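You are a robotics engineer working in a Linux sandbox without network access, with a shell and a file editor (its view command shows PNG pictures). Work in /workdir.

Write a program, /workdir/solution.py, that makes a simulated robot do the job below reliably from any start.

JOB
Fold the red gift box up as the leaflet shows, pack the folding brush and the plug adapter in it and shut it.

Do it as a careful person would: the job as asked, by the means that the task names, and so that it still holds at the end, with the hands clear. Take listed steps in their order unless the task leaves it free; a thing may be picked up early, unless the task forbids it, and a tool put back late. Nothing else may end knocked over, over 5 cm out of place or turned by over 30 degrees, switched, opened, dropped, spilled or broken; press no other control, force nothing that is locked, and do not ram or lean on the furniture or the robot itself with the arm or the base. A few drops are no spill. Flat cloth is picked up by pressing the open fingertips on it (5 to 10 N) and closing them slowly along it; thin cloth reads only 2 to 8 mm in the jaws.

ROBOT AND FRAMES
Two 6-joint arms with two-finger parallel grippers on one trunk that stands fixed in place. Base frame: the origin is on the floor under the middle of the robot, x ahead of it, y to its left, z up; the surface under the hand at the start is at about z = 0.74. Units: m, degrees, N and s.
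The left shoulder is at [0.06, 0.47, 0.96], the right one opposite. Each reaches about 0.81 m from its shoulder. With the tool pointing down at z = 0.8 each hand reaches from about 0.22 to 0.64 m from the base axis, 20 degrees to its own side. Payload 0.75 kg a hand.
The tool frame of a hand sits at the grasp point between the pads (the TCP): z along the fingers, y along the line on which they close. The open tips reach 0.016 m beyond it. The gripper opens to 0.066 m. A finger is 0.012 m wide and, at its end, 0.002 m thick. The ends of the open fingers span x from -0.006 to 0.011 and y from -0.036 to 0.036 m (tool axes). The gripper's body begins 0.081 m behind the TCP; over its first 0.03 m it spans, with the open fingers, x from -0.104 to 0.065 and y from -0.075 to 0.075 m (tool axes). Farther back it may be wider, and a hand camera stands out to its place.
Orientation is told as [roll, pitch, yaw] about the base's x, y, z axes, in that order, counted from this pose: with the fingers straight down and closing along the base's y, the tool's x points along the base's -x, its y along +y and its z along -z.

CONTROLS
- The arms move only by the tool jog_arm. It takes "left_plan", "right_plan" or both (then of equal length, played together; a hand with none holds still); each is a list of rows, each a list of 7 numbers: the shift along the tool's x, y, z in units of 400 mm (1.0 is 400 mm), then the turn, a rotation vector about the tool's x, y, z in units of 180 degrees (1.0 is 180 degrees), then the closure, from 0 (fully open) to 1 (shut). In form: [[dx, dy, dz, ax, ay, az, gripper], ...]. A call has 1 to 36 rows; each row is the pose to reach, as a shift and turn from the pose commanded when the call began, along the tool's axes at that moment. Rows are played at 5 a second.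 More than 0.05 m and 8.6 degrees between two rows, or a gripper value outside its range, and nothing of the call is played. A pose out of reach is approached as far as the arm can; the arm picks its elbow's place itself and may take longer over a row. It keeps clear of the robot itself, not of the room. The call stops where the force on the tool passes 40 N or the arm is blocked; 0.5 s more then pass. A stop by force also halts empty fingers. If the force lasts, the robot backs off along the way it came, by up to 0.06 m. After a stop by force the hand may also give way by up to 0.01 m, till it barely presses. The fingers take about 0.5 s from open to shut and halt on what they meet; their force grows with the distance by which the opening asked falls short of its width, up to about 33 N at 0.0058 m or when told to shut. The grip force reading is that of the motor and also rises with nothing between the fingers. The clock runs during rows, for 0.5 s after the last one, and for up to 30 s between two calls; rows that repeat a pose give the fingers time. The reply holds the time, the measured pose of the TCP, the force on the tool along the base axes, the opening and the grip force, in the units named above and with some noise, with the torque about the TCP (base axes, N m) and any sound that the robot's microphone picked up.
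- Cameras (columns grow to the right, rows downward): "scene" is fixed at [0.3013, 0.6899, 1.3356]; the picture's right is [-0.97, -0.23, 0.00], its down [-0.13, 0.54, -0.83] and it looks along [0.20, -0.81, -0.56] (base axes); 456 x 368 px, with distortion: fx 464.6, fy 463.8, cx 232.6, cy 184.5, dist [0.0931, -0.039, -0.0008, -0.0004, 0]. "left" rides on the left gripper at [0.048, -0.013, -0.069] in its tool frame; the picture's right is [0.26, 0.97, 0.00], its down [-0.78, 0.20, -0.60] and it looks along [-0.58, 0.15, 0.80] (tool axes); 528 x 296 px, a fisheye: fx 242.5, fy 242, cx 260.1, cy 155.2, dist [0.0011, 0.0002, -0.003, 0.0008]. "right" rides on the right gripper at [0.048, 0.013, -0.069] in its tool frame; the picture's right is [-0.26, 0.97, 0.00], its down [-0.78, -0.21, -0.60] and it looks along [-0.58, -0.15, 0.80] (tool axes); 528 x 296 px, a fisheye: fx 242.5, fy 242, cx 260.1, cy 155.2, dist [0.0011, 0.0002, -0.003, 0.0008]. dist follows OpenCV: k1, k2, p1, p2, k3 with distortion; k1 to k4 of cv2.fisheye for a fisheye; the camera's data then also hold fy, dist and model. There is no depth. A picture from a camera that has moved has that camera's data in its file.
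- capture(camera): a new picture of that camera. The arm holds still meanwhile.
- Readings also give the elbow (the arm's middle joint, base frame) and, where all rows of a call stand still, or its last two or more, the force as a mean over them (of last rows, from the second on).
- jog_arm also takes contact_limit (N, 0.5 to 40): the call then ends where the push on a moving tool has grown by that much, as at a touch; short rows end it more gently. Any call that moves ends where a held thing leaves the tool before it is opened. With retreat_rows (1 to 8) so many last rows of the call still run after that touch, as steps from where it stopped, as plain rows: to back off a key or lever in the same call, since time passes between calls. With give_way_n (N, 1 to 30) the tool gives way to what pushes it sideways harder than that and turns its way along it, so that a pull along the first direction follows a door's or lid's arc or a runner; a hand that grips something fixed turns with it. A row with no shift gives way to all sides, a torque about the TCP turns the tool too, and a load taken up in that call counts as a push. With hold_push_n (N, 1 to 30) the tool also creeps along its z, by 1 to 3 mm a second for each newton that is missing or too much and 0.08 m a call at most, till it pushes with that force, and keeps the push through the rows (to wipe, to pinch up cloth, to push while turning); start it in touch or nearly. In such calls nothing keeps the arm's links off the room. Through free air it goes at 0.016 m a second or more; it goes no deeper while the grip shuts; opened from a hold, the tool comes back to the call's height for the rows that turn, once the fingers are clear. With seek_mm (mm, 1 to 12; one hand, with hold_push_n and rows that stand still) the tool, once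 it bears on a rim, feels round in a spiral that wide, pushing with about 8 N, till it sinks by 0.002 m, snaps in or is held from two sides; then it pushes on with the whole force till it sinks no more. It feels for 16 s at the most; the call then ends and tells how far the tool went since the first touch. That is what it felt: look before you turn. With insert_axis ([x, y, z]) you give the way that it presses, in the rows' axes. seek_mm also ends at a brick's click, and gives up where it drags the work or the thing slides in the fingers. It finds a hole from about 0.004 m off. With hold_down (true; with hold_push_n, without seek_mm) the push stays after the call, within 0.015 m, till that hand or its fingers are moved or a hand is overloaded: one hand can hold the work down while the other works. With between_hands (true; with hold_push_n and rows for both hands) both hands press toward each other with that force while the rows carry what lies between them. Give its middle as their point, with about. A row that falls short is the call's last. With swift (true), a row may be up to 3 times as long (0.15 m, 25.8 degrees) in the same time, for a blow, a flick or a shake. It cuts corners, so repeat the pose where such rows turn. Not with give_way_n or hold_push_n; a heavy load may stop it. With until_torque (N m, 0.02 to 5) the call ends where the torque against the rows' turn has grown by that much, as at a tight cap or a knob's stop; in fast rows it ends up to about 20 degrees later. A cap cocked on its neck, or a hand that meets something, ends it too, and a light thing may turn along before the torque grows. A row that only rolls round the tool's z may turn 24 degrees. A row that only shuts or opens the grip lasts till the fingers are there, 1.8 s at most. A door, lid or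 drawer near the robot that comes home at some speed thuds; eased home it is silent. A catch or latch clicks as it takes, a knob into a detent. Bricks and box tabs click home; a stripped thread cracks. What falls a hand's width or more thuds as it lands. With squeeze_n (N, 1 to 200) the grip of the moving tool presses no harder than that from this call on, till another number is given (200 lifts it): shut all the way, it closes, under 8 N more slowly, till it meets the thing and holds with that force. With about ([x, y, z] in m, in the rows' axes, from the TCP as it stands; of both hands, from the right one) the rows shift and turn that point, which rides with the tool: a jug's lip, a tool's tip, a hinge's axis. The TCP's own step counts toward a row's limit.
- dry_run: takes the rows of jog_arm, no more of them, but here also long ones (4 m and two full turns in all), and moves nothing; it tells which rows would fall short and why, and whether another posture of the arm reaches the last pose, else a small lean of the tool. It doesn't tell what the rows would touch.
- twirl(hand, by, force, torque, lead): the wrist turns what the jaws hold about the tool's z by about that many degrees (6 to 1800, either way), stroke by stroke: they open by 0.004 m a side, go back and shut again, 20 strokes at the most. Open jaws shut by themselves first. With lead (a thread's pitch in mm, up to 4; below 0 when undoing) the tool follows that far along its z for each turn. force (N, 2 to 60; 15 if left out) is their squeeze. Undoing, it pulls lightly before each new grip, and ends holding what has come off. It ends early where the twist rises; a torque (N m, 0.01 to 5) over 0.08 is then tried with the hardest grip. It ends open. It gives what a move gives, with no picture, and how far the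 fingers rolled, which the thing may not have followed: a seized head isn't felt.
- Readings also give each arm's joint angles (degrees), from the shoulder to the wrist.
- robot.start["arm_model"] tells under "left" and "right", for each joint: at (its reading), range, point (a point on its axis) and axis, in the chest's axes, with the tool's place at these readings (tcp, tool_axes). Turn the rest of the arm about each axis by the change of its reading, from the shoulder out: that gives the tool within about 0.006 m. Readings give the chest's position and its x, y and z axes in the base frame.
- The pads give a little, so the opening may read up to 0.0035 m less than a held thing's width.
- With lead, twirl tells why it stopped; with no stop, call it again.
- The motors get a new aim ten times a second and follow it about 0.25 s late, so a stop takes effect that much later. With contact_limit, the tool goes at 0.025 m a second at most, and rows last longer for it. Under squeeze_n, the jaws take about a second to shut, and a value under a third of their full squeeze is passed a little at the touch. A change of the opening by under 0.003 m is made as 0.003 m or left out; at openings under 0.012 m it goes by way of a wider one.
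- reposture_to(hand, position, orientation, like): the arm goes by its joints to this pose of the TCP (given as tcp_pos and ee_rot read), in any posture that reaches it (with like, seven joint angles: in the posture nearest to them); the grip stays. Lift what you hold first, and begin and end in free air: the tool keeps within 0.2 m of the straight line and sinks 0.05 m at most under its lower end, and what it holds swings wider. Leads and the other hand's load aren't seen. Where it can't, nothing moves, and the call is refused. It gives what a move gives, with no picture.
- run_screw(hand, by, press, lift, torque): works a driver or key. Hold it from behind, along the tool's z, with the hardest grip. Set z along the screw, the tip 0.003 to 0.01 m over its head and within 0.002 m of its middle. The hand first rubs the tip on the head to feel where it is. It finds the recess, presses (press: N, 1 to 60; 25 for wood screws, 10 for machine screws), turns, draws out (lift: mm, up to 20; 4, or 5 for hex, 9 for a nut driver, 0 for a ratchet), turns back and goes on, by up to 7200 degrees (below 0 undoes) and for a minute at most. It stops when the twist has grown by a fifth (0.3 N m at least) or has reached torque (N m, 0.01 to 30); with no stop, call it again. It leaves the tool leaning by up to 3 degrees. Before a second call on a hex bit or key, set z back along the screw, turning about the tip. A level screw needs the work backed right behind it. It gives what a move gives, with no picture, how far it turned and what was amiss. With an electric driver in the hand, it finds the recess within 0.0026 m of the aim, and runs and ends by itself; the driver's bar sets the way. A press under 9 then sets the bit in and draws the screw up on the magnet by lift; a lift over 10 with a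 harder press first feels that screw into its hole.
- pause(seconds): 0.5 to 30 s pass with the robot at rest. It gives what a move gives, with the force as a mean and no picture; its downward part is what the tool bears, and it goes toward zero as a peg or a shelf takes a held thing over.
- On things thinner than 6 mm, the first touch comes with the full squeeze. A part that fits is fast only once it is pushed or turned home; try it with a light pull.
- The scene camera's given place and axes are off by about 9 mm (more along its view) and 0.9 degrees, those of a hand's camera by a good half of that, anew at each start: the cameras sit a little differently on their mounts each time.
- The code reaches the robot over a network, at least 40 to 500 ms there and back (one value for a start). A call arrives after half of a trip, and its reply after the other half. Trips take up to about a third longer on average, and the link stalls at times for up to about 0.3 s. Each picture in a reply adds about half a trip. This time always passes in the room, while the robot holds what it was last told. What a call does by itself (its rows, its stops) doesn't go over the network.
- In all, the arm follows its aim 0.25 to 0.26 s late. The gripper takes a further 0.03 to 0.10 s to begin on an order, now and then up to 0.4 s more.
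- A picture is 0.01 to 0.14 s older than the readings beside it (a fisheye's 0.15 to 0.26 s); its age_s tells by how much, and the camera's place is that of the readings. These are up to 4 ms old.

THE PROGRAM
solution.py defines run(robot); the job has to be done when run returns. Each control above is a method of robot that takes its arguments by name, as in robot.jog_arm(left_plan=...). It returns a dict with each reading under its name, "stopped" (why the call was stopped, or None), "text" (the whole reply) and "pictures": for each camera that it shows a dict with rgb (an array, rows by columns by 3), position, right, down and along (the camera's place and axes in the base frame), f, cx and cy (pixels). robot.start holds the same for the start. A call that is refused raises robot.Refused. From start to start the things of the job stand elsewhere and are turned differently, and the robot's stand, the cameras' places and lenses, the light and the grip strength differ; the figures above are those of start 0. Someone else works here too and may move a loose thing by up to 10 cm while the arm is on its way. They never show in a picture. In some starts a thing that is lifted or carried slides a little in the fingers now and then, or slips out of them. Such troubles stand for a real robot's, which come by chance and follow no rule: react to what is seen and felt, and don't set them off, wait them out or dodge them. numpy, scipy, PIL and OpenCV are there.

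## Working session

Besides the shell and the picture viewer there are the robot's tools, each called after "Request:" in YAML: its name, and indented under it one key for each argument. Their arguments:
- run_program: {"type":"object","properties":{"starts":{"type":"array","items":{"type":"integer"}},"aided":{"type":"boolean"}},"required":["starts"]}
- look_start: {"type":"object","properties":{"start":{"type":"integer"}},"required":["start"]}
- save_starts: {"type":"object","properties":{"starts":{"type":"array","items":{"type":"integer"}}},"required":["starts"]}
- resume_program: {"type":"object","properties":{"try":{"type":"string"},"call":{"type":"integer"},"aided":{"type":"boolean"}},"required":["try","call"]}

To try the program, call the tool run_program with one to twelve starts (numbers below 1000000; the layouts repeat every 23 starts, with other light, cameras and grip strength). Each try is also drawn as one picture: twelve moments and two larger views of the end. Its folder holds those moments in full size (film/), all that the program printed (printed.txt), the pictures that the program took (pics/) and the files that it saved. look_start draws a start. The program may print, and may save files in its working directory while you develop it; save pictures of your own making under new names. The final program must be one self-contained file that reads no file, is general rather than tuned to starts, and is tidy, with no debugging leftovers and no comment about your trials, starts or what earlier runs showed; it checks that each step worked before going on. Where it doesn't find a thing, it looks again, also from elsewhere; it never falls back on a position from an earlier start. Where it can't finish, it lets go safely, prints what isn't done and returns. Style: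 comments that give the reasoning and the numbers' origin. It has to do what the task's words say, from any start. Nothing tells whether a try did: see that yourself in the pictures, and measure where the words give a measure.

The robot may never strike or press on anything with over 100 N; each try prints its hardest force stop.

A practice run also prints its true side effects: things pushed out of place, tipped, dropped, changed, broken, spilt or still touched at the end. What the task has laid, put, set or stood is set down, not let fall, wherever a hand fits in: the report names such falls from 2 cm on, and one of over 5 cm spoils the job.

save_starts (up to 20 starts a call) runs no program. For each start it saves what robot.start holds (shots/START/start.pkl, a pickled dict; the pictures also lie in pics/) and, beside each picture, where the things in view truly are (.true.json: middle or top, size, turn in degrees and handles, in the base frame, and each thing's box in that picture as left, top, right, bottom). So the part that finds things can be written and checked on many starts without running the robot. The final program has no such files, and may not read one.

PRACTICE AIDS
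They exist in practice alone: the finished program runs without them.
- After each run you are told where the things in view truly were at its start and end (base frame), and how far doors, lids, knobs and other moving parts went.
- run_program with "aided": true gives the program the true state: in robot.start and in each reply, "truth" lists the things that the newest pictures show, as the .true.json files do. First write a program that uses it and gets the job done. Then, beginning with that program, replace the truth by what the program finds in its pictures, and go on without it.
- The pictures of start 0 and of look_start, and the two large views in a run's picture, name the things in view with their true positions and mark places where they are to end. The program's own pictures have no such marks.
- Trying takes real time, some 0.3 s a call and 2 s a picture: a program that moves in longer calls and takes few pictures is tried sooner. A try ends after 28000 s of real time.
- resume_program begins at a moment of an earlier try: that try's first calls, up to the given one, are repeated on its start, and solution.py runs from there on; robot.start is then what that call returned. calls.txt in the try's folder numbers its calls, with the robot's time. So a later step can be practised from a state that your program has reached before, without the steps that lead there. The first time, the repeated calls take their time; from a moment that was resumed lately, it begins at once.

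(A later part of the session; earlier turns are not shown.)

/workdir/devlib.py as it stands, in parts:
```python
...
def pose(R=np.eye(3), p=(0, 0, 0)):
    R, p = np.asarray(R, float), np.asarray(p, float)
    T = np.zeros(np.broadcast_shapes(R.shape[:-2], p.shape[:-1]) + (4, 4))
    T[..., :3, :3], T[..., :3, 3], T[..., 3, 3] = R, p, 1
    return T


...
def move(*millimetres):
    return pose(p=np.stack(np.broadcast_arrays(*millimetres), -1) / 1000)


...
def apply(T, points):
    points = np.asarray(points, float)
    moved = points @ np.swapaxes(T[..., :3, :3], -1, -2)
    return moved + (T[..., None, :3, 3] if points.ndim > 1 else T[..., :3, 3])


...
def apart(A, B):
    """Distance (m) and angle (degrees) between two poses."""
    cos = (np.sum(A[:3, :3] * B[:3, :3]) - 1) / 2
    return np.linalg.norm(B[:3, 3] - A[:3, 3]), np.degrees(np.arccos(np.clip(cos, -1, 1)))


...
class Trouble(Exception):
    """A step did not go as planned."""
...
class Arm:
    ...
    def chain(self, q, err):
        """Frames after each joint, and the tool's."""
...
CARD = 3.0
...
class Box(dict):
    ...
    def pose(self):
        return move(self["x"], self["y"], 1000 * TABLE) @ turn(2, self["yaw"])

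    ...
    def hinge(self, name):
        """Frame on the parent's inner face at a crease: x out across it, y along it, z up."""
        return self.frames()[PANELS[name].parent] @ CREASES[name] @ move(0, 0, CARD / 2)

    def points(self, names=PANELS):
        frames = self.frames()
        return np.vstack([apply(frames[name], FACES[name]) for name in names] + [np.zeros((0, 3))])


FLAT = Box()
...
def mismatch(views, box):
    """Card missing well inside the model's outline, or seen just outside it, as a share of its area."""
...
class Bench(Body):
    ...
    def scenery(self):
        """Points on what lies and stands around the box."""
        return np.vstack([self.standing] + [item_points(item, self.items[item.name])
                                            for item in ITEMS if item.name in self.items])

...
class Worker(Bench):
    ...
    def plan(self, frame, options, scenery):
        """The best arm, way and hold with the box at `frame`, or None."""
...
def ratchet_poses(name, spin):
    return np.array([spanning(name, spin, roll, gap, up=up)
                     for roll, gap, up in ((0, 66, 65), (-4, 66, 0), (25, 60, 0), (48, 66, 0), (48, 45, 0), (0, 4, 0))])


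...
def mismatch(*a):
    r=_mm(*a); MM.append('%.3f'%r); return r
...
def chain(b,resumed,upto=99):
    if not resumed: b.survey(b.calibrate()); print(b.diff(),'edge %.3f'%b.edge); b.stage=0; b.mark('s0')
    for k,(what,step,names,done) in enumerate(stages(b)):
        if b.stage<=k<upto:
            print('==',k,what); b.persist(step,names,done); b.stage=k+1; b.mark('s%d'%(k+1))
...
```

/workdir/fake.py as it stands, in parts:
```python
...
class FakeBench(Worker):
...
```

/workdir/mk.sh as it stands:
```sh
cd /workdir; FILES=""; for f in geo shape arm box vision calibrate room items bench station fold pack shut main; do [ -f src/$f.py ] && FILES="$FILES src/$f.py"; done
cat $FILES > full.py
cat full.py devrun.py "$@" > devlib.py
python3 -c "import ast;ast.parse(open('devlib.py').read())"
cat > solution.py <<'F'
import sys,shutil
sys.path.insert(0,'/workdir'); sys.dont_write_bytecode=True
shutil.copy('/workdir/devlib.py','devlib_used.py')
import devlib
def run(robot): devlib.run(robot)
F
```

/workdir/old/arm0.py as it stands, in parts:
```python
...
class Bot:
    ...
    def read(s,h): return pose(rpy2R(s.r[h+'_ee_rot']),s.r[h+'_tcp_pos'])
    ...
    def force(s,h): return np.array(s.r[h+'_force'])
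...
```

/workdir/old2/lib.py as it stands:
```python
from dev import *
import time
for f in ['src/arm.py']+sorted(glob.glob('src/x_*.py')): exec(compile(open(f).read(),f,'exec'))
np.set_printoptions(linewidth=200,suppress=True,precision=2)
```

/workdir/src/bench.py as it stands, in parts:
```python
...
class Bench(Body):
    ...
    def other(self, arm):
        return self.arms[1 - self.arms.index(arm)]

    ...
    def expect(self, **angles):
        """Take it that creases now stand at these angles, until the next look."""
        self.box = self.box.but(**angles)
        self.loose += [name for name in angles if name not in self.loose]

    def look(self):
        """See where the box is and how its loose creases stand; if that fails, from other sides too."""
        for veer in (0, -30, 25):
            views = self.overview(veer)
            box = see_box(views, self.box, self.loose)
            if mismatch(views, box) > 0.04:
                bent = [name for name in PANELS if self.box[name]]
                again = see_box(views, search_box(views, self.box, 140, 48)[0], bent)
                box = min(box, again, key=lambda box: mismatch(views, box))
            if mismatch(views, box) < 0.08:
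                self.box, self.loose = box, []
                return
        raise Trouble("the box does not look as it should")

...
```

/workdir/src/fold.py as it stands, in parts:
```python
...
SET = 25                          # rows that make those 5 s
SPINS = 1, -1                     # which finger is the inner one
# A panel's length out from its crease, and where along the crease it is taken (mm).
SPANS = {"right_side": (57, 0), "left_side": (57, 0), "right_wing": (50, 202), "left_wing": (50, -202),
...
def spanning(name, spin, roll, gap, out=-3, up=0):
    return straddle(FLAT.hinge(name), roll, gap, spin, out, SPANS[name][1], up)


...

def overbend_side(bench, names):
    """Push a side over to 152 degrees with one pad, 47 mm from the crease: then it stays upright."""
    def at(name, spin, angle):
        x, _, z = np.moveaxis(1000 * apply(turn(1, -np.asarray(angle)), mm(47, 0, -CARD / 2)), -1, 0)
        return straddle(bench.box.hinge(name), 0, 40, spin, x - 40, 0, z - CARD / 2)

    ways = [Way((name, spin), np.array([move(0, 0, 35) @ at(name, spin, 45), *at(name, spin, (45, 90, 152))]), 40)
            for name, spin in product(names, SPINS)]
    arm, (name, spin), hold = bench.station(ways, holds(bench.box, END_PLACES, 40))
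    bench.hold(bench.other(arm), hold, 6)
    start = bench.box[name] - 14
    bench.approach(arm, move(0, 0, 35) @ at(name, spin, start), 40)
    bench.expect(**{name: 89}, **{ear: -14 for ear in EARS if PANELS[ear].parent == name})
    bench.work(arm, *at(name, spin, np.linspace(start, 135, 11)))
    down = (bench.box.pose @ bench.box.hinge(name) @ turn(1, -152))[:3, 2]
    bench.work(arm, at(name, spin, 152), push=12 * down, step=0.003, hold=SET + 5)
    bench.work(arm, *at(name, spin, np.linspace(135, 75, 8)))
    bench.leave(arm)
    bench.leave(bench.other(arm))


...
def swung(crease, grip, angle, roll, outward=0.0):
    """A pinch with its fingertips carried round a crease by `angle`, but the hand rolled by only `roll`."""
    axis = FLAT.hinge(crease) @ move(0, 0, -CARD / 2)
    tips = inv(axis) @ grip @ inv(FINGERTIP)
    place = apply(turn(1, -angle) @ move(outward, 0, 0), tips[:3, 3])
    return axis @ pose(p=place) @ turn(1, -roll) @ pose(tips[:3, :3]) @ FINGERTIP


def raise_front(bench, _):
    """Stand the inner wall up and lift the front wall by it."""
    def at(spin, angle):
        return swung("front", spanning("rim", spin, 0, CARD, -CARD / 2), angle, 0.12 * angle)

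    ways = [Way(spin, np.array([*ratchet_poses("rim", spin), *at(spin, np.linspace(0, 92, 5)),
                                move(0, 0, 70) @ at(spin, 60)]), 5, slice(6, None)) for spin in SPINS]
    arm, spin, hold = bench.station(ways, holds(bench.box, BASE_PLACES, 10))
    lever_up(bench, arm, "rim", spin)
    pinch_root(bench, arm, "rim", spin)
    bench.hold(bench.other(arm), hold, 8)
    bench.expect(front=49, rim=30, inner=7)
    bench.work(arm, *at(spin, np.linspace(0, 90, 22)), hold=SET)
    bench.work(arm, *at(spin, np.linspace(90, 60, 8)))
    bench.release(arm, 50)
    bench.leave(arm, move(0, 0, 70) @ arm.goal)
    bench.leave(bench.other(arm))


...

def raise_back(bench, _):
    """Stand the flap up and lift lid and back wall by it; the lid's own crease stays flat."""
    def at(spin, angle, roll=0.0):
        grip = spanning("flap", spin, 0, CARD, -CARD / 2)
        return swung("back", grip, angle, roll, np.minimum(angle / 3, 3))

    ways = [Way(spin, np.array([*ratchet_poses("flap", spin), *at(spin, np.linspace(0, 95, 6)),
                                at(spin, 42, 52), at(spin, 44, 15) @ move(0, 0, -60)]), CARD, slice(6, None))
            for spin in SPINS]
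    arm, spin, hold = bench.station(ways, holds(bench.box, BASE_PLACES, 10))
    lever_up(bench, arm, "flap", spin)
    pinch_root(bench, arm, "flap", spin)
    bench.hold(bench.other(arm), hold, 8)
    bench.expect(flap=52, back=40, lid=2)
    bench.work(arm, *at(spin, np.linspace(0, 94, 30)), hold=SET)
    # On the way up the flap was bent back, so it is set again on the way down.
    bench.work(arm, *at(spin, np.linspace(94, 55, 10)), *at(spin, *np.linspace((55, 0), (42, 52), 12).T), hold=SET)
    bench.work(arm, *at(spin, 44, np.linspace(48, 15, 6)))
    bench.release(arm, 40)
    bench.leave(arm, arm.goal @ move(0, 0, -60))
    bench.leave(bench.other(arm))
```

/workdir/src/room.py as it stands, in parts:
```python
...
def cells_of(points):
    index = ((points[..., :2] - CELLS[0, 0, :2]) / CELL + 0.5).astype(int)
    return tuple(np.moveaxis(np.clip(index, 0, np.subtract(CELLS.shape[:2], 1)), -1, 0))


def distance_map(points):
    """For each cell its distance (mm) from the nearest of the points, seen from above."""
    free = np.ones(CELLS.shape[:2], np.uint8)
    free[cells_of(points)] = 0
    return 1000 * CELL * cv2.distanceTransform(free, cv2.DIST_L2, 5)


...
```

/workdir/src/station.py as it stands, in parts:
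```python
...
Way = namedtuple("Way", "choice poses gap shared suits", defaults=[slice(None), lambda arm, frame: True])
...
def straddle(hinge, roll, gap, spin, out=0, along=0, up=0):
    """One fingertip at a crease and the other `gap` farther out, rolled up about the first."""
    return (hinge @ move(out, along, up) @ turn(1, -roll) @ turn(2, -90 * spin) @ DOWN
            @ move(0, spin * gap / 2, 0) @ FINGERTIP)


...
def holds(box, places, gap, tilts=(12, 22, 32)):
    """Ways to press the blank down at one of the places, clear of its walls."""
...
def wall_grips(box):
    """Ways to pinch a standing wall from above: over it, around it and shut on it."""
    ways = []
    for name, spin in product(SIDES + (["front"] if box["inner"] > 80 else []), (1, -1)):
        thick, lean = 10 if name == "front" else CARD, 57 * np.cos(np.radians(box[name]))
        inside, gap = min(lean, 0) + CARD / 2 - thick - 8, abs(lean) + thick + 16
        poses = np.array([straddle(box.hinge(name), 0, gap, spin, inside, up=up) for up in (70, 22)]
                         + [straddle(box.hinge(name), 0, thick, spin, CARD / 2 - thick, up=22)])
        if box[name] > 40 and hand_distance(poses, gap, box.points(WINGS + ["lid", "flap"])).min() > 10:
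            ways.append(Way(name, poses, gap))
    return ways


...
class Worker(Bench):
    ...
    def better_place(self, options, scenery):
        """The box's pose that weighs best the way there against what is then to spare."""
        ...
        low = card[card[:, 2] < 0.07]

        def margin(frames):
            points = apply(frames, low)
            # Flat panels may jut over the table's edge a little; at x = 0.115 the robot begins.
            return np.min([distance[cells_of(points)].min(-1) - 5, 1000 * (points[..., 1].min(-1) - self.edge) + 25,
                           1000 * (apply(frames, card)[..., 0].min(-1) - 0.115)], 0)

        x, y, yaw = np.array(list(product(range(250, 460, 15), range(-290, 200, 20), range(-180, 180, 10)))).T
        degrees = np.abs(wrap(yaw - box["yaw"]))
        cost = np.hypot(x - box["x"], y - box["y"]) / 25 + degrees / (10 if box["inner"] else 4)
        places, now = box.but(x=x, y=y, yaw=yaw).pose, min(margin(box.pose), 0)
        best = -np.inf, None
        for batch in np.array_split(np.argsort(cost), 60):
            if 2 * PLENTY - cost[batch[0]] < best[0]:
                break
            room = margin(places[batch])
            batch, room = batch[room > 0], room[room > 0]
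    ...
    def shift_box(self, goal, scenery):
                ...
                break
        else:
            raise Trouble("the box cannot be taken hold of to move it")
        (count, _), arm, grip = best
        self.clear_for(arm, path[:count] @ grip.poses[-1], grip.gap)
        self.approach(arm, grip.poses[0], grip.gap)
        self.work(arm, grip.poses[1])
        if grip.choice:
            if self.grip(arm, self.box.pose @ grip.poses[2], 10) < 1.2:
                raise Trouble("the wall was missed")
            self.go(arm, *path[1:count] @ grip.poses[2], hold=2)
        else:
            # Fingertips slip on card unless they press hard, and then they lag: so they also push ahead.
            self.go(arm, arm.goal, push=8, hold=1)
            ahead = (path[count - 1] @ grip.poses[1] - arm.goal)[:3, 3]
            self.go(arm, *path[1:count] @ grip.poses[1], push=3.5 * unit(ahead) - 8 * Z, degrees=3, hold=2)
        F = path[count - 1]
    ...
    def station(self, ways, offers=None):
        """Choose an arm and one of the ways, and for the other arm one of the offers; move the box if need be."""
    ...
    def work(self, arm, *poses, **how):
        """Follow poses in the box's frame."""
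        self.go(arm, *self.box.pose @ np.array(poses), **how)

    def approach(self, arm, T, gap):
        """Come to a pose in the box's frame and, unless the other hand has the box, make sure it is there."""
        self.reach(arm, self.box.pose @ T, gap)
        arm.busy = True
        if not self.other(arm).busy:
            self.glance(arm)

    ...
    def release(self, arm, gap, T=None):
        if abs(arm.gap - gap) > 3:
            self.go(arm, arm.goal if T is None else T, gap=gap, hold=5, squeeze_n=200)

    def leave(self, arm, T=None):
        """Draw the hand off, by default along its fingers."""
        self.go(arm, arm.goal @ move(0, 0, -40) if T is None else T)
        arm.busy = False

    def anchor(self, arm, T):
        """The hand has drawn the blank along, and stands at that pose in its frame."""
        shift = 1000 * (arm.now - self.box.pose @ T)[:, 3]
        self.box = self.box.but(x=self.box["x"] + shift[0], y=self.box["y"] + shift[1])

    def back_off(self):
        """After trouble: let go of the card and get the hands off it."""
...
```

```bash
cd /workdir; cat runs/$(ls runs | tail -1)/dev.txt | cut -c1-330
```

```text
108 station R ('right_side', -1)
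112  glance r 0.000 -0.0 -0.4 0.0
r right_side press 26 sq 4 pull -3 deg 2.5 [-3.4,-0.9 F9,15 g60.0 a0.7] [-3.0,-0.7 F1,17 g45.1 a0.1] moved -2 -2
r right_side press 26 sq 4 pull 0 deg 2.5 [-4.1,-0.9 F9,15 g60.7 a0.6] [-4.3,-0.7 F9,15 g60.2 a14.6] moved -3 -2
r right_side press 26 sq 4 pull 3 deg 2.5 [-4.2,-1.0 F10,15 g61.0 a0.7] [-4.3,-0.3 F10,18 g60.2 a14.4] moved -5 -1
r right_side press 26 sq 4 pull 6 deg 2.5 [-5.0,-0.9 F4,16 g61.4 a0.6] [-4.5,-0.4 F12,19 g60.5 a13.7] moved -7 -0
r right_side press 26 sq 4 pull 9 deg 2.5 [-4.3,-0.8 F9,16 g60.7 a0.6] [-3.8,-0.6 F12,21 g60.0 a13.4] moved -8 3
r right_side press 26 sq 7 pull -3 deg 2.5 [-4.3,-1.0 F8,16 g60.7 a0.5] [-2.2,-0.7 F-4,17 g24.0 a0.2] moved -1 -3
r right_side press 26 sq 7 pull 0 deg 2.5 [-4.6,-0.5 F9,15 g61.2 a0.6] [-4.7,-0.5 F8,16 g60.7 a15.2] moved -4 -1
r right_side press 26 sq 7 pull 3 deg 2.5 [-4.7,-0.7 F9,16 g61.2 a0.8] [-4.7,-0.4 F9,18 g60.5 a14.6] moved -5 -1
r right_side press 26 sq 7 pull 6 deg 2.5 [-5.8,-0.9 F8,15 g62.4 a1.4] [-5.0,-0.4 F10,20 g61.0 a14.3] moved -7 -0
r right_side press 26 sq 7 pull 9 deg 2.5 [-3.6,-0.9 F8,16 g59.8 a0.9] [-2.1,-0.3 F9,23 g57.8 a13.3] moved -8 1
179 look 0.016 0.016 (305 -152 2.6)  | err -1 -1 -0.5 
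182  glance r 0.003 1.2 -0.4 -0.4
190 look 0.002 0.002 (358 -164 4.6)  | err -1 -1 -0.6 
190  shifted (358 -164 4.6)  | err -1 -1 -0.6 
Traceback (most recent call last):
  File "/workdir/devlib.py", line 2203, in run
    try: body(b,robot.start['time_s']>0.5)
         ~~~~^^^^^^^^^^^^^^^^^^^^^^^^^^^^^
  File "/workdir/devlib.py", line 2225, in body
    arm,(name,spin),_=ratchet_station(b,[nm])
                      ~~~~~~~~~~~~~~~^^^^^^^^
  File "/workdir/devlib.py", line 1568, in ratchet_station
    return bench.station([Way((name, spin), ratchet_poses(name, spin), 66) for name, spin in product(names, SPINS)])
           ~~~~~~~~~~~~~^^^^^^^^^^^^^^^^^^^^^^^^^^^^^^^^^^^^^^^^^^^^^^^^^^^^^^^^^^^^^^^^^^^^^^^^^^^^^^^^^^^^^^^^^^^^
  File "/workdir/devlib.py", line 2181, in station
    r=super().station(*a); print(s.calls,'station',r[0].hand[0].upper(),r[1] if len(str(r[1]))<40 else ''); return r
  File "/workdir/devlib.py", line 1397, in station
    self.shift_box(self.better_place(options, scenery), scenery)
                   ~~~~~~~~~~~~~~~~~^^^^^^^^^^^^^^^^^^
  File "/workdir/devlib.py", line 1351, in better_place
    raise Trouble("there is no place for the box from which the next step can be reached")
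devlib.Trouble: there is no place for the box from which the next step can be reached
```

```bash
cd /workdir; cat fake.py; cat lib.py | head -60
```

```text
# kinematic stand-in: perfect tracking, no physics, no pictures
from lib import *
import traceback
class Rb:
    def __init__(s,st): s.start=st
class FakeBench(Worker):
    def __init__(s,n):
        super().__init__(Rb(start(n))); s.n=n; s.box=box_true(truth(n)); s.items={it.name:true_item(n,it) for it in ITEMS}; s.out=[]; s.rows=0; s.shifts=0
        T=truth(n); px,py=PEGS[n]; s.edge=py-.55
        H=np.zeros(CELLS.shape[:2]); x,y=CELLS[...,0]-px,CELLS[...,1]-py
        H[(x>-.03)&(x<.135)&(y>-.028)&(y<.085)]=.055; H[(x>-.03)&(y>.1)]=.12; s.standing=standing_points(H); s.reply={'text':'click','stopped':None}; s.low=(99,99)
    def together(s,tracks,hold=0,**o):
        for arm,J,gap,push in tracks:
            if np.isnan(J).any(): raise Trouble('NaN')
            if gap is not None: arm.gap=float(np.ravel(gap)[-1]); arm.closure=closure_for(arm.gap)
            s.low=(min(s.low[0],arm.slack(np.array(J))),min(s.low[1],arm.off_stand(np.array(J),arm.gap).min()))
            arm.q=arm.aim=J[-1]
        s.rows+=len(J)+hold
    def sync(s,arm,q): pass
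    def view(s,arm=None): return None
    def look(s): s.overview(); s.loose=[]
    def glance(s,arm): pass
    def anchor(s,*a): pass
    def note_item(s,*a): return True
    def grip(s,arm,T,sq,push=0):
        s.go(arm,T); arm.gap={8:5.5,10:3,25:39,6:9}[sq]; arm.closure=1; return arm.gap
    def shift_box(s,goal,sc):
        super().shift_box(goal,sc); s.shifts+=1; s.out.append('(%.0f,%.0f,%.0f)'%(s.box['x'],s.box['y'],s.box['yaw']))
    def station(s,*a):
        r=super().station(*a); s.out.append(r[0].hand[0].upper()); return r
    def park(s,arm): s.out.append('p'); super().park(arm)
def find_item(*a): return None,0
_f=fetch
def fetch(b,it): b.out.append('fetch'); _f(b,it)
import lib; lib.find_item=find_item; lib.fetch=fetch
def pegs(n):
    T=truth(n)
    for k,d in(('center button',(.015,-.26)),('air baffle',(-.005,-.34)),('diffuser bowl',(-.1,-.175)),('lamp lens',(.028,-.44))):
        if k in T: return np.add(T[k]['centre'][:2],d)
    P=[t['centre'][:2] for c in('scene','left','right') for t in json.load(open(f'/workdir/shots/{n}/pics/000_{c}.true.json'))['things'] if 'finger' in t['name']]
    return np.min(P,0) if P else (.465,.195)
PEGS={n:pegs(n) for n in range(23)}
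if __name__=='__main__':
  for n in map(int,sys.argv[1:]):
    b=FakeBench(n); t=time.time(); b.overview()
    for name,step,names,done in stages(b):
        b.out.append('|'+step.__name__[:1]+step.__name__.split('_')[1][:2])
        try:
            while todo:=[k for k in names if not done(k)]: step(b,todo); b.look()
        except Trouble as e: b.out.append('FAIL %s @%s'%(e,'/'.join(f.name for f in traceback.extract_tb(e.__traceback__)[1:]))); break
        if b.low[0]<1 or b.low[1]<0: b.out.append('LOW%.0f/%.0f'%b.low)
        b.low=(99,99)
    print(n,'%ds'%(time.time()-t),'shifts',b.shifts,'rows',b.rows,''.join(b.out),flush=True)
import json,pickle,glob,time,sys
from PIL import Image
for f in 'geo shape arm box vision'.split()+[f for f in 'calibrate room items bench station fold pack shut main'.split() if glob.glob(f'/workdir/src/{f}.py')]: exec(compile(open(f'/workdir/src/{f}.py').read(),f'src/{f}.py','exec'))
np.set_printoptions(linewidth=200,suppress=True,precision=2)
def start(s): return pickle.load(open(f'/workdir/shots/{s}/start.pkl','rb'))
def truth(s):
    T={}
    for c in ['scene','left','right']:
        for t in json.load(open(f'/workdir/shots/{s}/pics/000_{c}.true.json'))['things']: T.setdefault(t['name'],t)
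    return T
def box_true(T):
    b=T['red gift box']; a=b['yaw']; c=np.array(b['centre'])
    if 'red gift box lid flap' in T:
        v=np.array(T['red gift box lid flap']['pivot'])-b['centre']; a=np.degrees(np.arctan2(-v[0],v[1]))
    return Box(x=c[0]*1000,y=c[1]*1000,yaw=a)
def draw(box,view,k=2,camera=None):
    im=cv2.resize(view.pic['rgb'],None,fx=k,fy=k,interpolation=cv2.INTER_CUBIC); fr=panel_frames(box,view.camera if camera is None else camera)
    hid=cv2.resize(1-view.open,None,fx=k,fy=k)>.5; im[hid]=im[hid]//2+np.uint8([0,0,60])
    uv=project(view.pic,on_panels(fr,EDGE_PANEL,np.c_[EDGE_START,edge_height(fr,0)]))
    for p in np.split(uv,EDGE_CUTS): cv2.polylines(im,[np.round(((np.clip(p,-900,1500)+.5)*k-.5)*16).astype(np.int32)],True,(0,255,0),1,cv2.LINE_AA,4)
    return im
def tile(ims,cols,out='v/a.png'):
    h=max(i.shape[0] for i in ims); w=max(i.shape[1] for i in ims); W=np.zeros((h*((len(ims)+cols-1)//cols),w*cols,3),np.uint8)
    for j,i in enumerate(ims): W[j//cols*h:j//cols*h+i.shape[0],j%cols*w:j%cols*w+i.shape[1]]=i
    Image.fromarray(W).save(out)
def load_views(run):
    L=pickle.load(open(glob.glob(f'/workdir/runs/{run}*/log.pkl')[0] if '_' not in run else f'/workdir/runs/{run}/log.pkl','rb')); out=[]
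    s=int(run.split('start')[1])%23; arms={h:Arm(h,start(s)) for h in('left','right')}
    for e in L:
        v=View(e['pic'],e['camera']); v.open=np.unpackbits(e['open'])[:v.open.size].reshape(v.open.shape).astype(float); v.vote=(v.vote*v.open).astype(np.float32); v.e=e; out.append(v)
    return out
def true_item(s,it):
    t=truth(s%23)[it.name]; return pose(p=[*t['centre'][:2],TABLE])@turn(2,t['yaw']+(90 if it is ADAPTER else 0))@move(-9*(it is ADAPTER),0,0)
```

```bash
cd /workdir; cat src/vision.py
```

```text
# ------------------------------------------------------------ seeing the box
# The box is found by laying its model on the red in the pictures: first by area, which
# works from far off, then edge by edge, which is good to a fraction of a pixel.

def edge_table():
    """All panels' borders in 5 mm pieces: panel number, start, middle, direction, and whether red."""
    rows = []
    for number, panel in enumerate(PANELS.values()):
        starts, ways = border(panel.corners, 5)
        rows.append((np.full(len(starts), number), starts / 1000, (starts + np.roll(starts, -1, 0)) / 2000, ways))
    number, starts, middles, ways = map(np.concatenate, zip(*rows))
    # Edges cut across the flutes show the brown core, so only the face beside them is red.
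    return number, starts, middles, np.c_[ways, 0 * number], np.abs(ways[:, 1]) < 0.5


EDGE_PANEL, EDGE_START, EDGE_MIDDLE, EDGE_WAY, EDGE_RED = edge_table()
EDGE_CUTS = np.flatnonzero(np.diff(EDGE_PANEL)) + 1


class View:
    """A picture, the camera's true pose, and which pixels are surely card or surely not."""

    def __init__(self, pic, camera, robot_parts=()):
        self.pic, self.camera = pic, camera
        self.rgb = cv2.GaussianBlur(pic["rgb"].astype(np.float32), (0, 0), 0.7)
        self.size = np.array(self.rgb.shape[1::-1])
        self.red = self.rgb[..., 0] - self.rgb[..., 1:].max(2)
        parts = [apply(inv(camera), part) for part in robot_parts]
        hulls = [cv2.convexHull(project(pic, p[p[:, 2] > 0.01]).astype(np.float32))[:, 0]
                 for p in parts if (p[:, 2] > 0.01).any()]
        self.open = 1.0 - cv2.dilate(self.fill(hulls), np.ones((15, 15)))
        if pic["model"] == "fisheye":         # its picture ends in a circle
            rows, columns = np.indices(self.open.shape)
            self.open[np.hypot(columns - pic["cx"], rows - pic["cy"]) > 1.05 * pic["f"]] = 0
        # Card has 0.5 to 0.6 of this share, lit or in shadow; wood and a warmly lit mat stay under 0.27.
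        share = self.red / (self.rgb[..., 0] + 25)
        light = self.rgb[..., 1:].mean(2)
        clear = (share < 0.23) & (light > 0.25 * np.percentile(light, 92))
        self.vote = (self.open * (1.0 * (share > 0.33) - clear)).astype(np.float32)

    def fill(self, polygons, zoom=1):
        mask = np.zeros(self.size[::-1] * zoom, np.uint8)
        for polygon in polygons:
            corners = ((np.clip(polygon, -900, 1500) + 0.5) * zoom - 0.5) * 16
            cv2.fillPoly(mask, [corners.round().astype(np.int32)], 1, shift=4)
        return mask

    def pixels(self, points):
        """Where points of the room appear, and whether that is within the picture and not behind the robot."""
        points = apply(inv(self.camera), points)
        uv = project(self.pic, points)
        within = (points[..., 2] > 0.01) & (uv > 2).all(-1) & (uv < self.size - 3).all(-1)
        column, row = np.moveaxis(np.clip(uv, 0, self.size - 1).astype(int), -1, 0)
        return uv, within & (self.open[row, column] > 0)

    def at(self, image, points):
        """An image's values at a table of points of the room; NaN where they aren't seen."""
        uv, seen = self.pixels(points)
        return np.where(seen, sample(image, uv), np.nan)


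def panel_frames(box, camera):
    return inv(camera) @ box.pose @ np.array(list(box.frames().values()))


def on_panels(frames, number, points):
    return (frames[number, :3, :3] @ points[..., None])[..., 0] + frames[number, :3, 3]


def edge_height(frames, depth):
    """Height in the flat card of the red edge: depth 0 is the face toward the camera, 1 the other."""
    inner_face_seen = inv(frames)[EDGE_PANEL, 2, 3] > 0
    return np.where(inner_face_seen, 1 - depth * EDGE_RED, depth * EDGE_RED) * CARD / 1000


def silhouette(view, frames, depths=(0,), zoom=1):
    polygons = []
    for depth in depths:
        points = on_panels(frames, EDGE_PANEL, np.c_[EDGE_START, edge_height(frames, depth)])
        polygons += [uv for uv, z in zip(np.split(project(view.pic, points), EDGE_CUTS),
                                         np.split(points[:, 2], EDGE_CUTS)) if z.max() > 0]
    return view.fill(polygons, zoom)


def outline(view, frames):
    """The model's edge points that lie on its outline: panel number, flat place, pixel, outward normal."""
    mask = silhouette(view, frames, (0, 0.5, 1), zoom=3)
    keep = np.r_[np.ones_like(EDGE_RED), EDGE_RED]
    number, way = np.r_[EDGE_PANEL, EDGE_PANEL][keep], np.r_[EDGE_WAY, EDGE_WAY][keep]
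    flat = np.vstack([np.c_[EDGE_MIDDLE, edge_height(frames, depth)] for depth in (0, 1)])[keep]
    points = on_panels(frames, number, flat)
    uv = project(view.pic, points)
    along = project(view.pic, on_panels(frames, number, flat + way / 1000)) - uv
    normal = unit(along[:, ::-1] * (1, -1) + 1e-9)
    free = [sample(mask, (uv[:, None] + k * normal[:, None] * [[0.6], [3], [5]] + 0.5) * 3 - 0.5).max(1) == 0
            for k in (1, -1)]
    ok = (free[0] != free[1]) & (points[:, 2] > 0.01) & (uv > 4).all(1) & (uv < view.size - 5).all(1)
    return number[ok], flat[ok], uv[ok], (normal * np.where(free[0], 1, -1)[:, None])[ok]


def match(view, frames, reach):
    """For each outline point the nearest step from card to background, up to `reach` pixels away."""
    number, flat, uv, normal = outline(view, frames)
    if not len(uv):
        return number, flat, uv, normal
    steps = np.arange(-reach - 3, reach + 3.1, 0.5)
    line = uv[:, None] + normal[:, None] * steps[:, None]
    red, vote, offsets = sample(view.red, line), sample(view.vote, line), steps[6:-6]
    drop = (red[:, 4:-8] - red[:, 8:-4]) * (vote[:, :-12] > 0.5) * (vote[:, 12:] < -0.5)
    best = np.clip(np.argmax(drop * (1 - 0.4 * np.abs(offsets) / reach), 1), 1, len(offsets) - 2)
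    a, b, c = (drop[np.arange(len(uv)), best + k] for k in (-1, 0, 1))
    offset = offsets[best] + np.clip(0.25 * (a - c) / (a - 2 * b + c - 1e-9), -0.25, 0.25)
    ok = (b > 8) & (a > 0) & (c > 0) & (b >= a) & (b >= c)
    return number[ok], flat[ok], (uv + normal * offset[:, None])[ok], normal[ok]


def climb(score, x, count, sizes):
    """Compass search in the first `count` numbers of x."""
    best = score(x)
    for size in sizes:
        for _ in range(8):
            before = best
            for step in np.vstack([np.eye(len(x))[:count], -np.eye(len(x))[:count]]) * size:
                value = score(x + step)
                if value > best:
                    best, x = value, x + step
            if best == before:
                break
    return x


def fit_area(views, state, x, count, scans=()):
    """Fit by area. state(x) gives the panels' frames in each view; x is in standard deviations."""
    areas = [max(silhouette(view, frames).sum(), 2000) for view, frames in zip(views, state(x))]

    def score(x):
        covered = [cv2.sumElems(view.vote * silhouette(view, frames))[0] for view, frames in zip(views, state(x))]
        return np.mean(np.divide(covered, areas)) - 0.001 * np.abs(x).sum()

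    x = climb(score, x, count, (2, 1))
    for i, values in scans:
        x = max([x] + [np.where(np.arange(len(x)) == i, value, x) for value in values], key=score)
    return climb(score, x, count, (1, 0.5, 0.25))


def fit_edges(views, state, x, reaches=(10, 5, 3, 2)):
    """Fit by edges. Gives x, its information matrix, and how many points of the outline were met."""
    for reach in reaches:
        found = [match(view, frames, reach) for view, frames in zip(views, state(x))]

        def misses(x):
            return np.concatenate([((project(view.pic, on_panels(frames, number, flat)) - uv) * normal).sum(1)
                                   for view, frames, (number, flat, uv, normal) in zip(views, state(x), found)] + [x])

        fit = least_squares(misses, x, loss="cauchy", f_scale=max(reach / 4, 0.7), max_nfev=6)
        x = fit.x
    return x, fit.jac.T @ fit.jac, int((np.abs(fit.fun[:-len(x)]) < 1.5).sum())


def mismatch(views, box):
    """Card missing well inside the model's outline, or seen just outside it, as a share of its area."""
    wrong = area = 0
    for view in views:
        mask = silhouette(view, panel_frames(box, view.camera), (0, 1))
        inner, outer, around = (op(mask, np.ones((n, n))) for op, n in ((cv2.erode, 5), (cv2.dilate, 5), (cv2.dilate, 41)))
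        wrong += np.sum(inner * (view.vote < 0)) + np.sum((around - outer) * (view.vote > 0))
        area += np.sum(mask * view.open)
    return wrong / area if area > 1500 else 1.0


def see_box(views, box, loose=(), shift=12.0):
    """Fit the box to the views. It may have shifted (mm); `loose` creases may be at any angle."""
    spread = {"x": shift, "y": shift, "yaw": shift / 3, **dict.fromkeys(loose, 12.0)}
    count = len(spread)
    # A crease that was never bent is flat; the others may have crept by a few degrees.
    spread.update({name: 2.0 for name in PANELS if box[name] and name not in spread})

    def model(x):
        return box.but(**{name: box[name] + spread[name] * value for name, value in zip(spread, x)})

    def state(x):
        return [panel_frames(model(x), view.camera) for view in views]

    scans = [(3 + i, (np.arange(-15, 111, 15) - box[name]) / spread[name]) for i, name in enumerate(loose)]
    return model(fit_edges(views, state, fit_area(views, state, np.zeros(len(spread)), count, scans))[0])


def locate_camera(view, box):
    """The camera's pose in the box's frame and its information matrix, or None if too little is seen."""
    spread = np.array([0.03, 0.03, 0.03, 0.01, 0.01, 0.01])

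    def state(x):
        return [panel_frames(box, view.camera @ twist(x * spread))]

    x, information, met = fit_edges([view], state, fit_area([view], state, np.zeros(6), 6), (20, 10, 5, 3, 2))
    if met < 60:
        return None
    return inv(box.pose) @ view.camera @ twist(x * spread), information / np.outer(spread, spread)


def search_box(views, box, distance, angle):
    """The place within that distance (mm) and angle at which most of the model lies on red, and that share."""
    points = np.random.default_rng(0).permutation(box.points())
    votes = [cv2.blur(view.vote, (5, 5)) for view in views]

    def best_near(x, y, yaw, ticks, count):
        x, y = np.add(list(product(ticks, ticks)), (x, y)).T
        placed = apply(box.but(x=x, y=y, yaw=yaw).pose, points[:count])
        shares = np.clip(np.nansum([view.at(v, placed) for view, v in zip(views, votes)], 0), -1, 1).mean(1)
        return shares.max(), x[shares.argmax()], y[shares.argmax()], yaw

    coarse = [best_near(box["x"], box["y"], box["yaw"] + yaw, np.arange(-distance, distance + 1, 20), 250)
              for yaw in range(-angle, angle + 1, 12)]
    share, x, y, yaw = max(best_near(x, y, yaw + more, np.arange(-24, 25, 6), 2000)
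                           for _, x, y, yaw in sorted(coarse)[-6:] for more in (-4, 0, 4))
    return box.but(x=x, y=y, yaw=wrap(yaw)), share
```

```bash
cd /workdir; cat > t.py <<'E'
from fake import *
rng=np.random.default_rng(0)
ways=[Way((name, spin), ratchet_poses(name, spin), 66) for name, spin in product(SIDES, SPINS)]
opts=[(w,None) for w in ways]
for n in range(23):
    b=FakeBench(n); sc=b.scenery(); p=b.plan(b.box.pose,opts,sc)
    r=[]
    for k in range(12):
        a=rng.uniform(0,6.28); d=rng.uniform(40,100); B=b.box.but(x=b.box['x']+d*np.cos(a),y=b.box['y']+d*np.sin(a))
        pts=apply(B.pose,B.points())
        if distance_map(sc)[cells_of(pts)].min()<3 or pts[:,0].min()<.115 or pts[:,1].min()<b.edge-.03: continue
        r.append('+' if b.plan(B.pose,opts,sc) else '-')
    print(n,'%.0f %.0f %.0f'%(b.box['x'],b.box['y'],b.box['yaw']),p and (p.arm.hand,p.way.choice,round(p.merit)),''.join(r))
E
python3 t.py; cat src/room.py
```

```text
0 300 -108 -17 ('right', ('right_side', -1), 40) +--++
1 361 -77 -28 ('right', ('right_side', -1), 34) -
2 346 -166 -4 ('right', ('right_side', -1), 40) +++++
3 337 -35 -11 ('right', ('right_side', -1), 34) ++
4 329 -18 37 ('left', ('right_side', 1), 29) -
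5 402 45 35 ('left', ('right_side', 1), 39) +--+--
6 349 -23 -34 ('right', ('right_side', -1), 40) +++
7 305 -32 -29 None 
8 355 -144 2 ('right', ('right_side', -1), 40) +++++
9 320 -137 -17 ('right', ('right_side', -1), 40) +--
10 380 -289 -18 ('right', ('right_side', -1), 38) 
11 302 -42 -10 ('right', ('right_side', -1), 40) ++++++
12 303 -46 10 ('right', ('right_side', -1), 30) -
13 382 -111 7 None +++++-+
14 338 -85 -4 ('right', ('right_side', -1), 40) -+-++-+
15 376 -85 26 ('right', ('left_side', -1), 26) -
16 324 -165 -3 ('right', ('right_side', -1), 40) ++-++
17 411 47 20 ('left', ('left_side', -1), 27) -+-+-+
18 351 -144 21 ('right', ('right_side', -1), 33) -----
19 427 -163 29 ('right', ('left_side', 1), 40) ++++
20 329 0 -11 None +++
21 293 -144 -26 ('right', ('right_side', -1), 40) -+
22 357 -88 37 None +--+


# ---------------------------------------------------------------- the room

# The table seen from above, in cells of 4 mm.
CELL = 0.004
CELLS = np.stack(np.meshgrid(np.arange(0, 0.9, CELL), np.arange(-0.7, 0.7, CELL), TABLE, indexing="ij"), -1)[:, :, 0]


def mean_seen(values, extra=1e-6):
    """Mean over the views that saw something; `extra` more views are taken to have seen nothing there."""
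    return np.nansum(values, 0) / (np.isfinite(values).sum(0) + extra)


def brightness(view):
    return np.log(view.rgb[..., 1:].mean(2) + 10)


def greenness(view):
    """0.1 to 0.25 on the green mat, over 0.45 on the brush, about 0 or less on the rest."""
    green = (view.rgb[..., 1] - view.rgb[..., 0]) / (view.rgb[..., 1] + 25)
    # The lightest things, table and paper, are white: what they show is the camera's cast.
    light = view.rgb.min(2)
    return green - np.clip(np.median(green[light >= np.percentile(light, 90)]), -0.1, 0.1)


def table_edge(views, box):
    """y of the table's right edge: the sharpest straight fall in brightness on that side of the box."""
    light = np.array([view.at(brightness(view), CELLS) for view in views])
    falls = mean_seen(light[:, :, 2:] - light[:, :, :-2], 0.3)[int(0.25 / CELL):int(0.72 / CELL)]
    y = CELLS[0, 1:-1, 1]
    return y[np.argmax(np.median(falls, 0) * (y < box["y"] / 1000 - 0.05))]


def neighbour_heights(views):
    """Heights of what stands on the green mat next door: its cells that no picture shows green."""
    green = np.array([view.at(greenness(view), CELLS) for view in views])
    card = mean_seen([view.at(view.vote, CELLS) for view in views]) > 0.3
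    mat = (green > 0.075) & (green < 0.35)
    mostly = mean_seen(np.where(np.isfinite(green), mat, np.nan)) > 0.5
    count, _, boxes, _ = cv2.connectedComponentsWithStats(cv2.morphologyEx(mostly.astype(np.uint8), cv2.MORPH_OPEN,
                                                                           np.ones((3, 3))))
    heights = np.zeros(CELLS.shape[:2])
    boxes = boxes[1:][boxes[1:, 4] * CELL ** 2 > 0.004]
    if len(boxes):
        column, row = boxes[:, :2].min(0) + 3
        # The pegs along its side are under 0.055 m high; farther in stands a bowl of 0.11 m.
        heights[row:, column:] = 0.055
        heights[row + 15:, column + 32:] = 0.12
        bare = (mat.sum(0) >= 2) | mostly | card
        heights *= cv2.morphologyEx(np.uint8(~bare), cv2.MORPH_OPEN, np.ones((3, 3))) | (heights > 0.1)
    return heights


def cells_of(points):
    index = ((points[..., :2] - CELLS[0, 0, :2]) / CELL + 0.5).astype(int)
    return tuple(np.moveaxis(np.clip(index, 0, np.subtract(CELLS.shape[:2], 1)), -1, 0))


def distance_map(points):
    """For each cell its distance (mm) from the nearest of the points, seen from above."""
    free = np.ones(CELLS.shape[:2], np.uint8)
    free[cells_of(points)] = 0
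    return 1000 * CELL * cv2.distanceTransform(free, cv2.DIST_L2, 5)


def standing_points(heights):
    """Points on the tops of what stands within the arms' reach, 12 mm apart."""
    tops = (CELLS + heights[..., None] * Z)[::3, ::3][heights[::3, ::3] > 0]
    return tops[(tops[:, 0] < 0.8) & (np.abs(tops[:, 1]) < 0.55)]
```

```bash
cd /workdir; python3 - <<'E'
s=open('src/station.py').read()
s=s.replace("""        x, y, yaw = np.array(list(product(range(250, 460, 15), range(-290, 200, 20), range(-180, 180, 10)))).T
""","""        # A flat blank can be dragged but not turned: the fingertips have too little leverage on it.
        yaws = range(-180, 180, 10) if wall_grips(box) else [box["yaw"]]
        x, y, yaw = np.array(list(product(range(250, 460, 15), range(-290, 200, 20), yaws))).T
""")
open('src/station.py','w').write(s)
E
cat > t.py <<'E'
from fake import *
rng=np.random.default_rng(0)
def rp(name,spin,along,top=48):
    return np.array([straddle(FLAT.hinge(name),roll,gap,spin,-3,along,up) for roll, gap, up in ((0, 66, 65), (-4, 66, 0), (25, 60, 0), (top, 66, 0), (top, 45, 0), (0, 4, 0))])
ways=[Way((name, spin,al), rp(name, spin,al), 66) for name, spin,al in product(SIDES, SPINS,eval(sys.argv[1]))]
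opts=[(w,None) for w in ways]
def go(b,sc):
    if b.plan(b.box.pose,opts,sc): return '+'
    try: F=b.better_place(opts,sc); return '%.0f'%(apart(F,b.box.pose)[0]*1000)
    except Trouble: return 'X'
for n in range(23):
    b=FakeBench(n); sc=b.scenery(); B0=b.box; r=[go(b,sc),'|']
    for k in range(12):
        a=rng.uniform(0,6.28); d=rng.uniform(40,100); B=B0.but(x=B0['x']+d*np.cos(a),y=B0['y']+d*np.sin(a))
        pts=apply(B.pose,B.points())
        if distance_map(sc)[cells_of(pts)].min()<3 or pts[:,0].min()<.115 or pts[:,1].min()<b.edge-.03: continue
        b.box=B; r.append(go(b,sc))
    print(n,'%.0f %.0f %.0f'%(B0['x'],B0['y'],B0['yaw']),' '.join(r))
E
python3 t.py "[0]" > v/a.txt & python3 t.py "[0,-40,40]" > v/b.txt; wait; paste v/a.txt v/b.txt | column -t -s$'\t'
```

```text
bash: column: command not found
```

```bash
cd /workdir; paste v/a.txt v/b.txt | expand -t 50
```

```text
0 300 -108 -17 + | + 35 35 + +                    0 300 -108 -17 + | + + + + +
1 361 -77 -28 + | 34                              1 361 -77 -28 + | +
2 346 -166 -4 + | + + + + +                       2 346 -166 -4 + | + + + + +
3 337 -35 -11 + | + +                             3 337 -35 -11 + | + +
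4 329 -18 37 + | 49                               4 329 -18 37 + | +
5 402 45 35 + | + 77 58 + 66 54                   5 402 45 35 + | + 44 + + + +
6 349 -23 -34 + | + + +                           6 349 -23 -34 + | + + +
7 305 -32 -29 10 |                                7 305 -32 -29 59 |
8 355 -144 2 + | + + + + +                        8 355 -144 2 + | + + + + +
9 320 -137 -17 + | + 37 80                        9 320 -137 -17 + | + + +
10 380 -289 -18 + |                               10 380 -289 -18 + |
11 302 -42 -10 + | + + + + + +                    11 302 -42 -10 + | + + + + + +
12 303 -46 10 + | 31                              12 303 -46 10 + | +
13 382 -111 7 33 | + + + + + 30 +                 13 382 -111 7 + | + + + + + + +
14 338 -85 -4 + | 55 + 49 + + 54 +                14 338 -85 -4 + | + + + + + + +
15 376 -85 26 + | 43                              15 376 -85 26 + | +
16 324 -165 -3 + | + + 33 + +                     16 324 -165 -3 + | + + + + +
17 411 47 20 + | 41 + 83 + 66 +                   17 411 47 20 + | + + 47 + + +
18 351 -144 21 + | 66 65 43 36 52                 18 351 -144 21 + | 47 45 + 56 +
19 427 -163 29 + | + + + +                        19 427 -163 29 + | + + + +
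20 329 0 -11 36 | + + +                           20 329 0 -11 + | + + +
21 293 -144 -26 + | 38 +                          21 293 -144 -26 + | + +
22 357 -88 37 36 | + 64 104 +                     22 357 -88 37 + | + 64 + +
```

```bash
cd /workdir; python3 - <<'E'
s=open('src/fold.py').read()
a=s.index('# A panel\'s length out'); b=s.index('def overbend_side')
s=s[:a]+'''# A panel's length out from its crease, and the places along the crease where it can be taken (mm).
SPANS = {"right_side": (57, (0, -40, 40)), "left_side": (57, (0, -40, 40)), "right_wing": (50, (202,)),
         "left_wing": (50, (-202,)), "flap": (48.4, (0,)), "rim": (63.5, (0,))}
BASE_PLACES = list(product((-25, 0, 25), (0, 15, 30, 45)))
END_PLACES = [(0, 165), (0, 210), (0, -155)]


class Spot(namedtuple("Spot", "name spin along")):
    """A place and way round to take a panel that lies on the table."""

    def at(self, roll, gap, out=-3, up=0):
        return straddle(FLAT.hinge(self.name), roll, gap, self.spin, out, self.along, up)

    @property
    def pinch(self):
        return self.at(0, CARD, -CARD / 2)

    @property
    def poses(self):
        """The extremes of levering it up."""
        return self.at(*np.transpose([(0, 66, -3, 65), (-4, 66, -3, 0), (25, 60, -3, 0), (48, 66, -3, 0),
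                                      (48, 45, -3, 0), (0, 4, -3, 0)]))


def spots(*names):
    return [Spot(name, spin, along) for name in names for along in SPANS[name][1] for spin in SPINS]


def rest_angle(bend):
    return 0.63 * (bend - 8)


def span_of(box, name):
    """How far a panel reaches out from its crease, and how high (mm)."""
    angle = np.radians(box[name] + (box["inner"] if name == "rim" else 0))
    return SPANS[name][0] * np.cos(angle) + CARD * np.sin(angle), SPANS[name][0] * np.sin(angle)


def stroke(bench, arm, spot):
    """Bend a panel up that lies too low for a finger to get under it.

    One fingertip presses inside the crease while the other clamps the far edge, and the hand
    rolls up about the first. Both hold by friction alone, of about half their force. So the
    hand presses hard, squeezes little, and pulls inward, which loads the edge but not the tip.
    """
    name, at = spot.name, spot.at
    span, height = span_of(bench.box, name)
    inset = min((66 - span) / 2, 8)
    wide = span + 2 * inset
    pull = -4.5 * (bench.box.pose @ FLAT.hinge(name))[:3, 0]
    # At this roll, and as the wrist gives, the outer fingertip is beside the edge and just on the table.
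    low = -1.2
    if inset > 3:
        bench.approach(arm, at(low, wide, -inset, 25 + height), wide)
        bench.work(arm, at(low, wide, -inset), step=0.008)
        bench.go(arm, arm.goal, push=24, hold=1)
    else:
        # The fingers barely span it: the outer one pushes the blank before it until the inner one lands.
        inset = 66 - span
        bench.approach(arm, at(-7, wide, 3, 30), 66)
        bench.work(arm, at(-7, 66, 3, 5), step=0.008, hold=1)
        bench.work(arm, at(-7, 66, -5, 5), at(low, 66, -9), push=pull - 2 * Z, step=0.002, degrees=1.5)
        bench.go(arm, arm.goal, push=pull - 24 * Z, hold=1)
        bench.anchor(arm, at(low, 66, -inset))
    bench.expect(**{name: bench.box[name]})
    gap = bench.grip(arm, bench.box.pose @ at(low, span + inset - 0.5, -inset), 6, push=pull - 24 * Z)
    if gap < span + 0.7 - height / 6:
        raise Trouble("the fingertip came down on the crease")
    bench.anchor(arm, at(low, gap, -inset))
    bench.work(arm, *at(np.linspace(low, 48, 20), gap, -inset), push=pull - 24 * Z, hold=SET - 5)
    if height < 10 and arm.gap < gap - 12:
        raise Trouble("the edge slipped off the finger")
    bench.expect(**{name: rest_angle(bench.box[name] + 50 + inset / 2)})
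    bench.work(arm, at(48, 66, -inset), push=8, gap=66, hold=3)
    bench.leave(arm, bench.box.pose @ at(30, 66, 3, 45))


def lever_up(bench, arm, spot):
    while span_of(bench.box, spot.name)[1] < 0.62 * SPANS[spot.name][0]:
        stroke(bench, arm, spot)


def pinch_root(bench, arm, spot):
    """From 38 degrees on, a panel's edge slides up the pad, and shutting the fingers stands it upright."""
    span, height = span_of(bench.box, spot.name)
    bench.approach(arm, spot.at(0, span + 14, -4, 12 + height), span + 14)
    bench.work(arm, spot.at(0, span + 14, -4), step=0.008)
    bench.go(arm, arm.goal, push=16, hold=1)
    bench.expect(**{spot.name: bench.box[spot.name]})
    for gap in np.linspace(span, 8, 4):
        bench.work(arm, spot.at(0, gap, -4), gap=gap, push=16, hold=1, squeeze_n=12)
    if not 1.2 < bench.grip(arm, bench.box.pose @ spot.pinch, 12, push=3) < 8:
        raise Trouble("the panel did not stand up between the fingers")
    bench.anchor(arm, spot.pinch)


def raise_side(bench, names):
    arm, spot, _ = bench.station([Way(spot, spot.poses, 66) for spot in spots(*names)])
    lever_up(bench, arm, spot)


def raise_wing(bench, names):
    """Stand a wing up and lean it in by 45 degrees."""
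    arm, spot, _ = bench.station([Way(spot, spot.poses, 66) for spot in spots(*names)])
    lever_up(bench, arm, spot)
    pinch_root(bench, arm, spot)
    bench.expect(**{spot.name: 69})
    bench.work(arm, *spot.at(np.linspace(0, 45, 10), CARD, -CARD / 2, 4), push=2, hold=SET)
    bench.work(arm, spot.at(0, CARD, -3, 2))
    bench.release(arm, 50, bench.box.pose @ spot.at(0, 50, -8, 2))
    bench.leave(arm, bench.box.pose @ spot.at(0, 50, -8, 65))


'''+s[b:]
s=s.replace('''    def at(spin, angle):
        return swung("front", spanning("rim", spin, 0, CARD, -CARD / 2), angle, 0.12 * angle)

    ways = [Way(spin, np.array([*ratchet_poses("rim", spin), *at(spin, np.linspace(0, 92, 5)),
                                move(0, 0, 70) @ at(spin, 60)]), 5, slice(6, None)) for spin in SPINS]
    arm, spin, hold = bench.station(ways, holds(bench.box, BASE_PLACES, 10))
    lever_up(bench, arm, "rim", spin)
    pinch_root(bench, arm, "rim", spin)
    bench.hold(bench.other(arm), hold, 8)
    bench.expect(front=49, rim=30, inner=7)
    bench.work(arm, *at(spin, np.linspace(0, 90, 22)), hold=SET)
    bench.work(arm, *at(spin, np.linspace(90, 60, 8)))
''','''    def at(spot, angle):
        return swung("front", spot.pinch, angle, 0.12 * angle)

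    ways = [Way(spot, np.array([*spot.poses, *at(spot, np.linspace(0, 92, 5)), move(0, 0, 70) @ at(spot, 60)]),
                5, slice(6, None)) for spot in spots("rim")]
    arm, spot, hold = bench.station(ways, holds(bench.box, BASE_PLACES, 10))
    lever_up(bench, arm, spot)
    pinch_root(bench, arm, spot)
    bench.hold(bench.other(arm), hold, 8)
    bench.expect(front=49, rim=30, inner=7)
    bench.work(arm, *at(spot, np.linspace(0, 90, 22)), hold=SET)
    bench.work(arm, *at(spot, np.linspace(90, 60, 8)))
''')
a=s.index('def raise_back')
t=s[a:].replace('''    def at(spin, angle, roll=0.0):
        grip = spanning("flap", spin, 0, CARD, -CARD / 2)
        return swung("back", grip, angle, roll, np.minimum(angle / 3, 3))
''','''    def at(spot, angle, roll=0.0):
        return swung("back", spot.pinch, angle, roll, np.minimum(angle / 3, 3))
''').replace('*ratchet_poses("flap", spin)','*spot.poses').replace('for spin in SPINS]','for spot in spots("flap")]').replace('"flap", spin','spot').replace('spin','spot')
s=s[:a]+t
open('src/fold.py','w').write(s)
s=open('src/station.py').read()
s=s.replace("for up in (70, 22)]","for up in (70, 12)]").replace("CARD / 2 - thick, up=22)","CARD / 2 - thick, up=12)").replace("self.box.pose @ grip.poses[2], 10) < 1.2","self.box.pose @ grip.poses[2], 25) < 1.2")
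open('src/station.py','w').write(s)
s=open('src/bench.py').read()
s=s.replace("mismatch(views, box) > 0.04","mismatch(views, box) > 0.02").replace("mismatch(views, box) < 0.08","mismatch(views, box) < 0.04")
open('src/bench.py','w').write(s)
E
grep -n "spanning\|ratchet" src/*.py; cat > exp.py <<'E'
def body(b,resumed):
    chain(b,resumed,0); b.verbose=True
    for name in ('rim','right_side','left_wing','right_wing','flap'):
        try:
            b.verbose=False; arm,c,_=b.station([Way(spot, spot.poses, 66) for spot in spots(name)]); b.verbose=True; lever_up(b,arm,c)
            if name!='right_side':
                pinch_root(b,arm,c); b.release(arm,50,b.box.pose@c.at(0,50,-8,2)); b.leave(arm,move(0,0,70)@arm.goal)
        except Trouble as e: print('TROUBLE',e); b.back_off()
        b.verbose=False; b.look()
E
sh mk.sh exp.py
```

```text
(no output)
```

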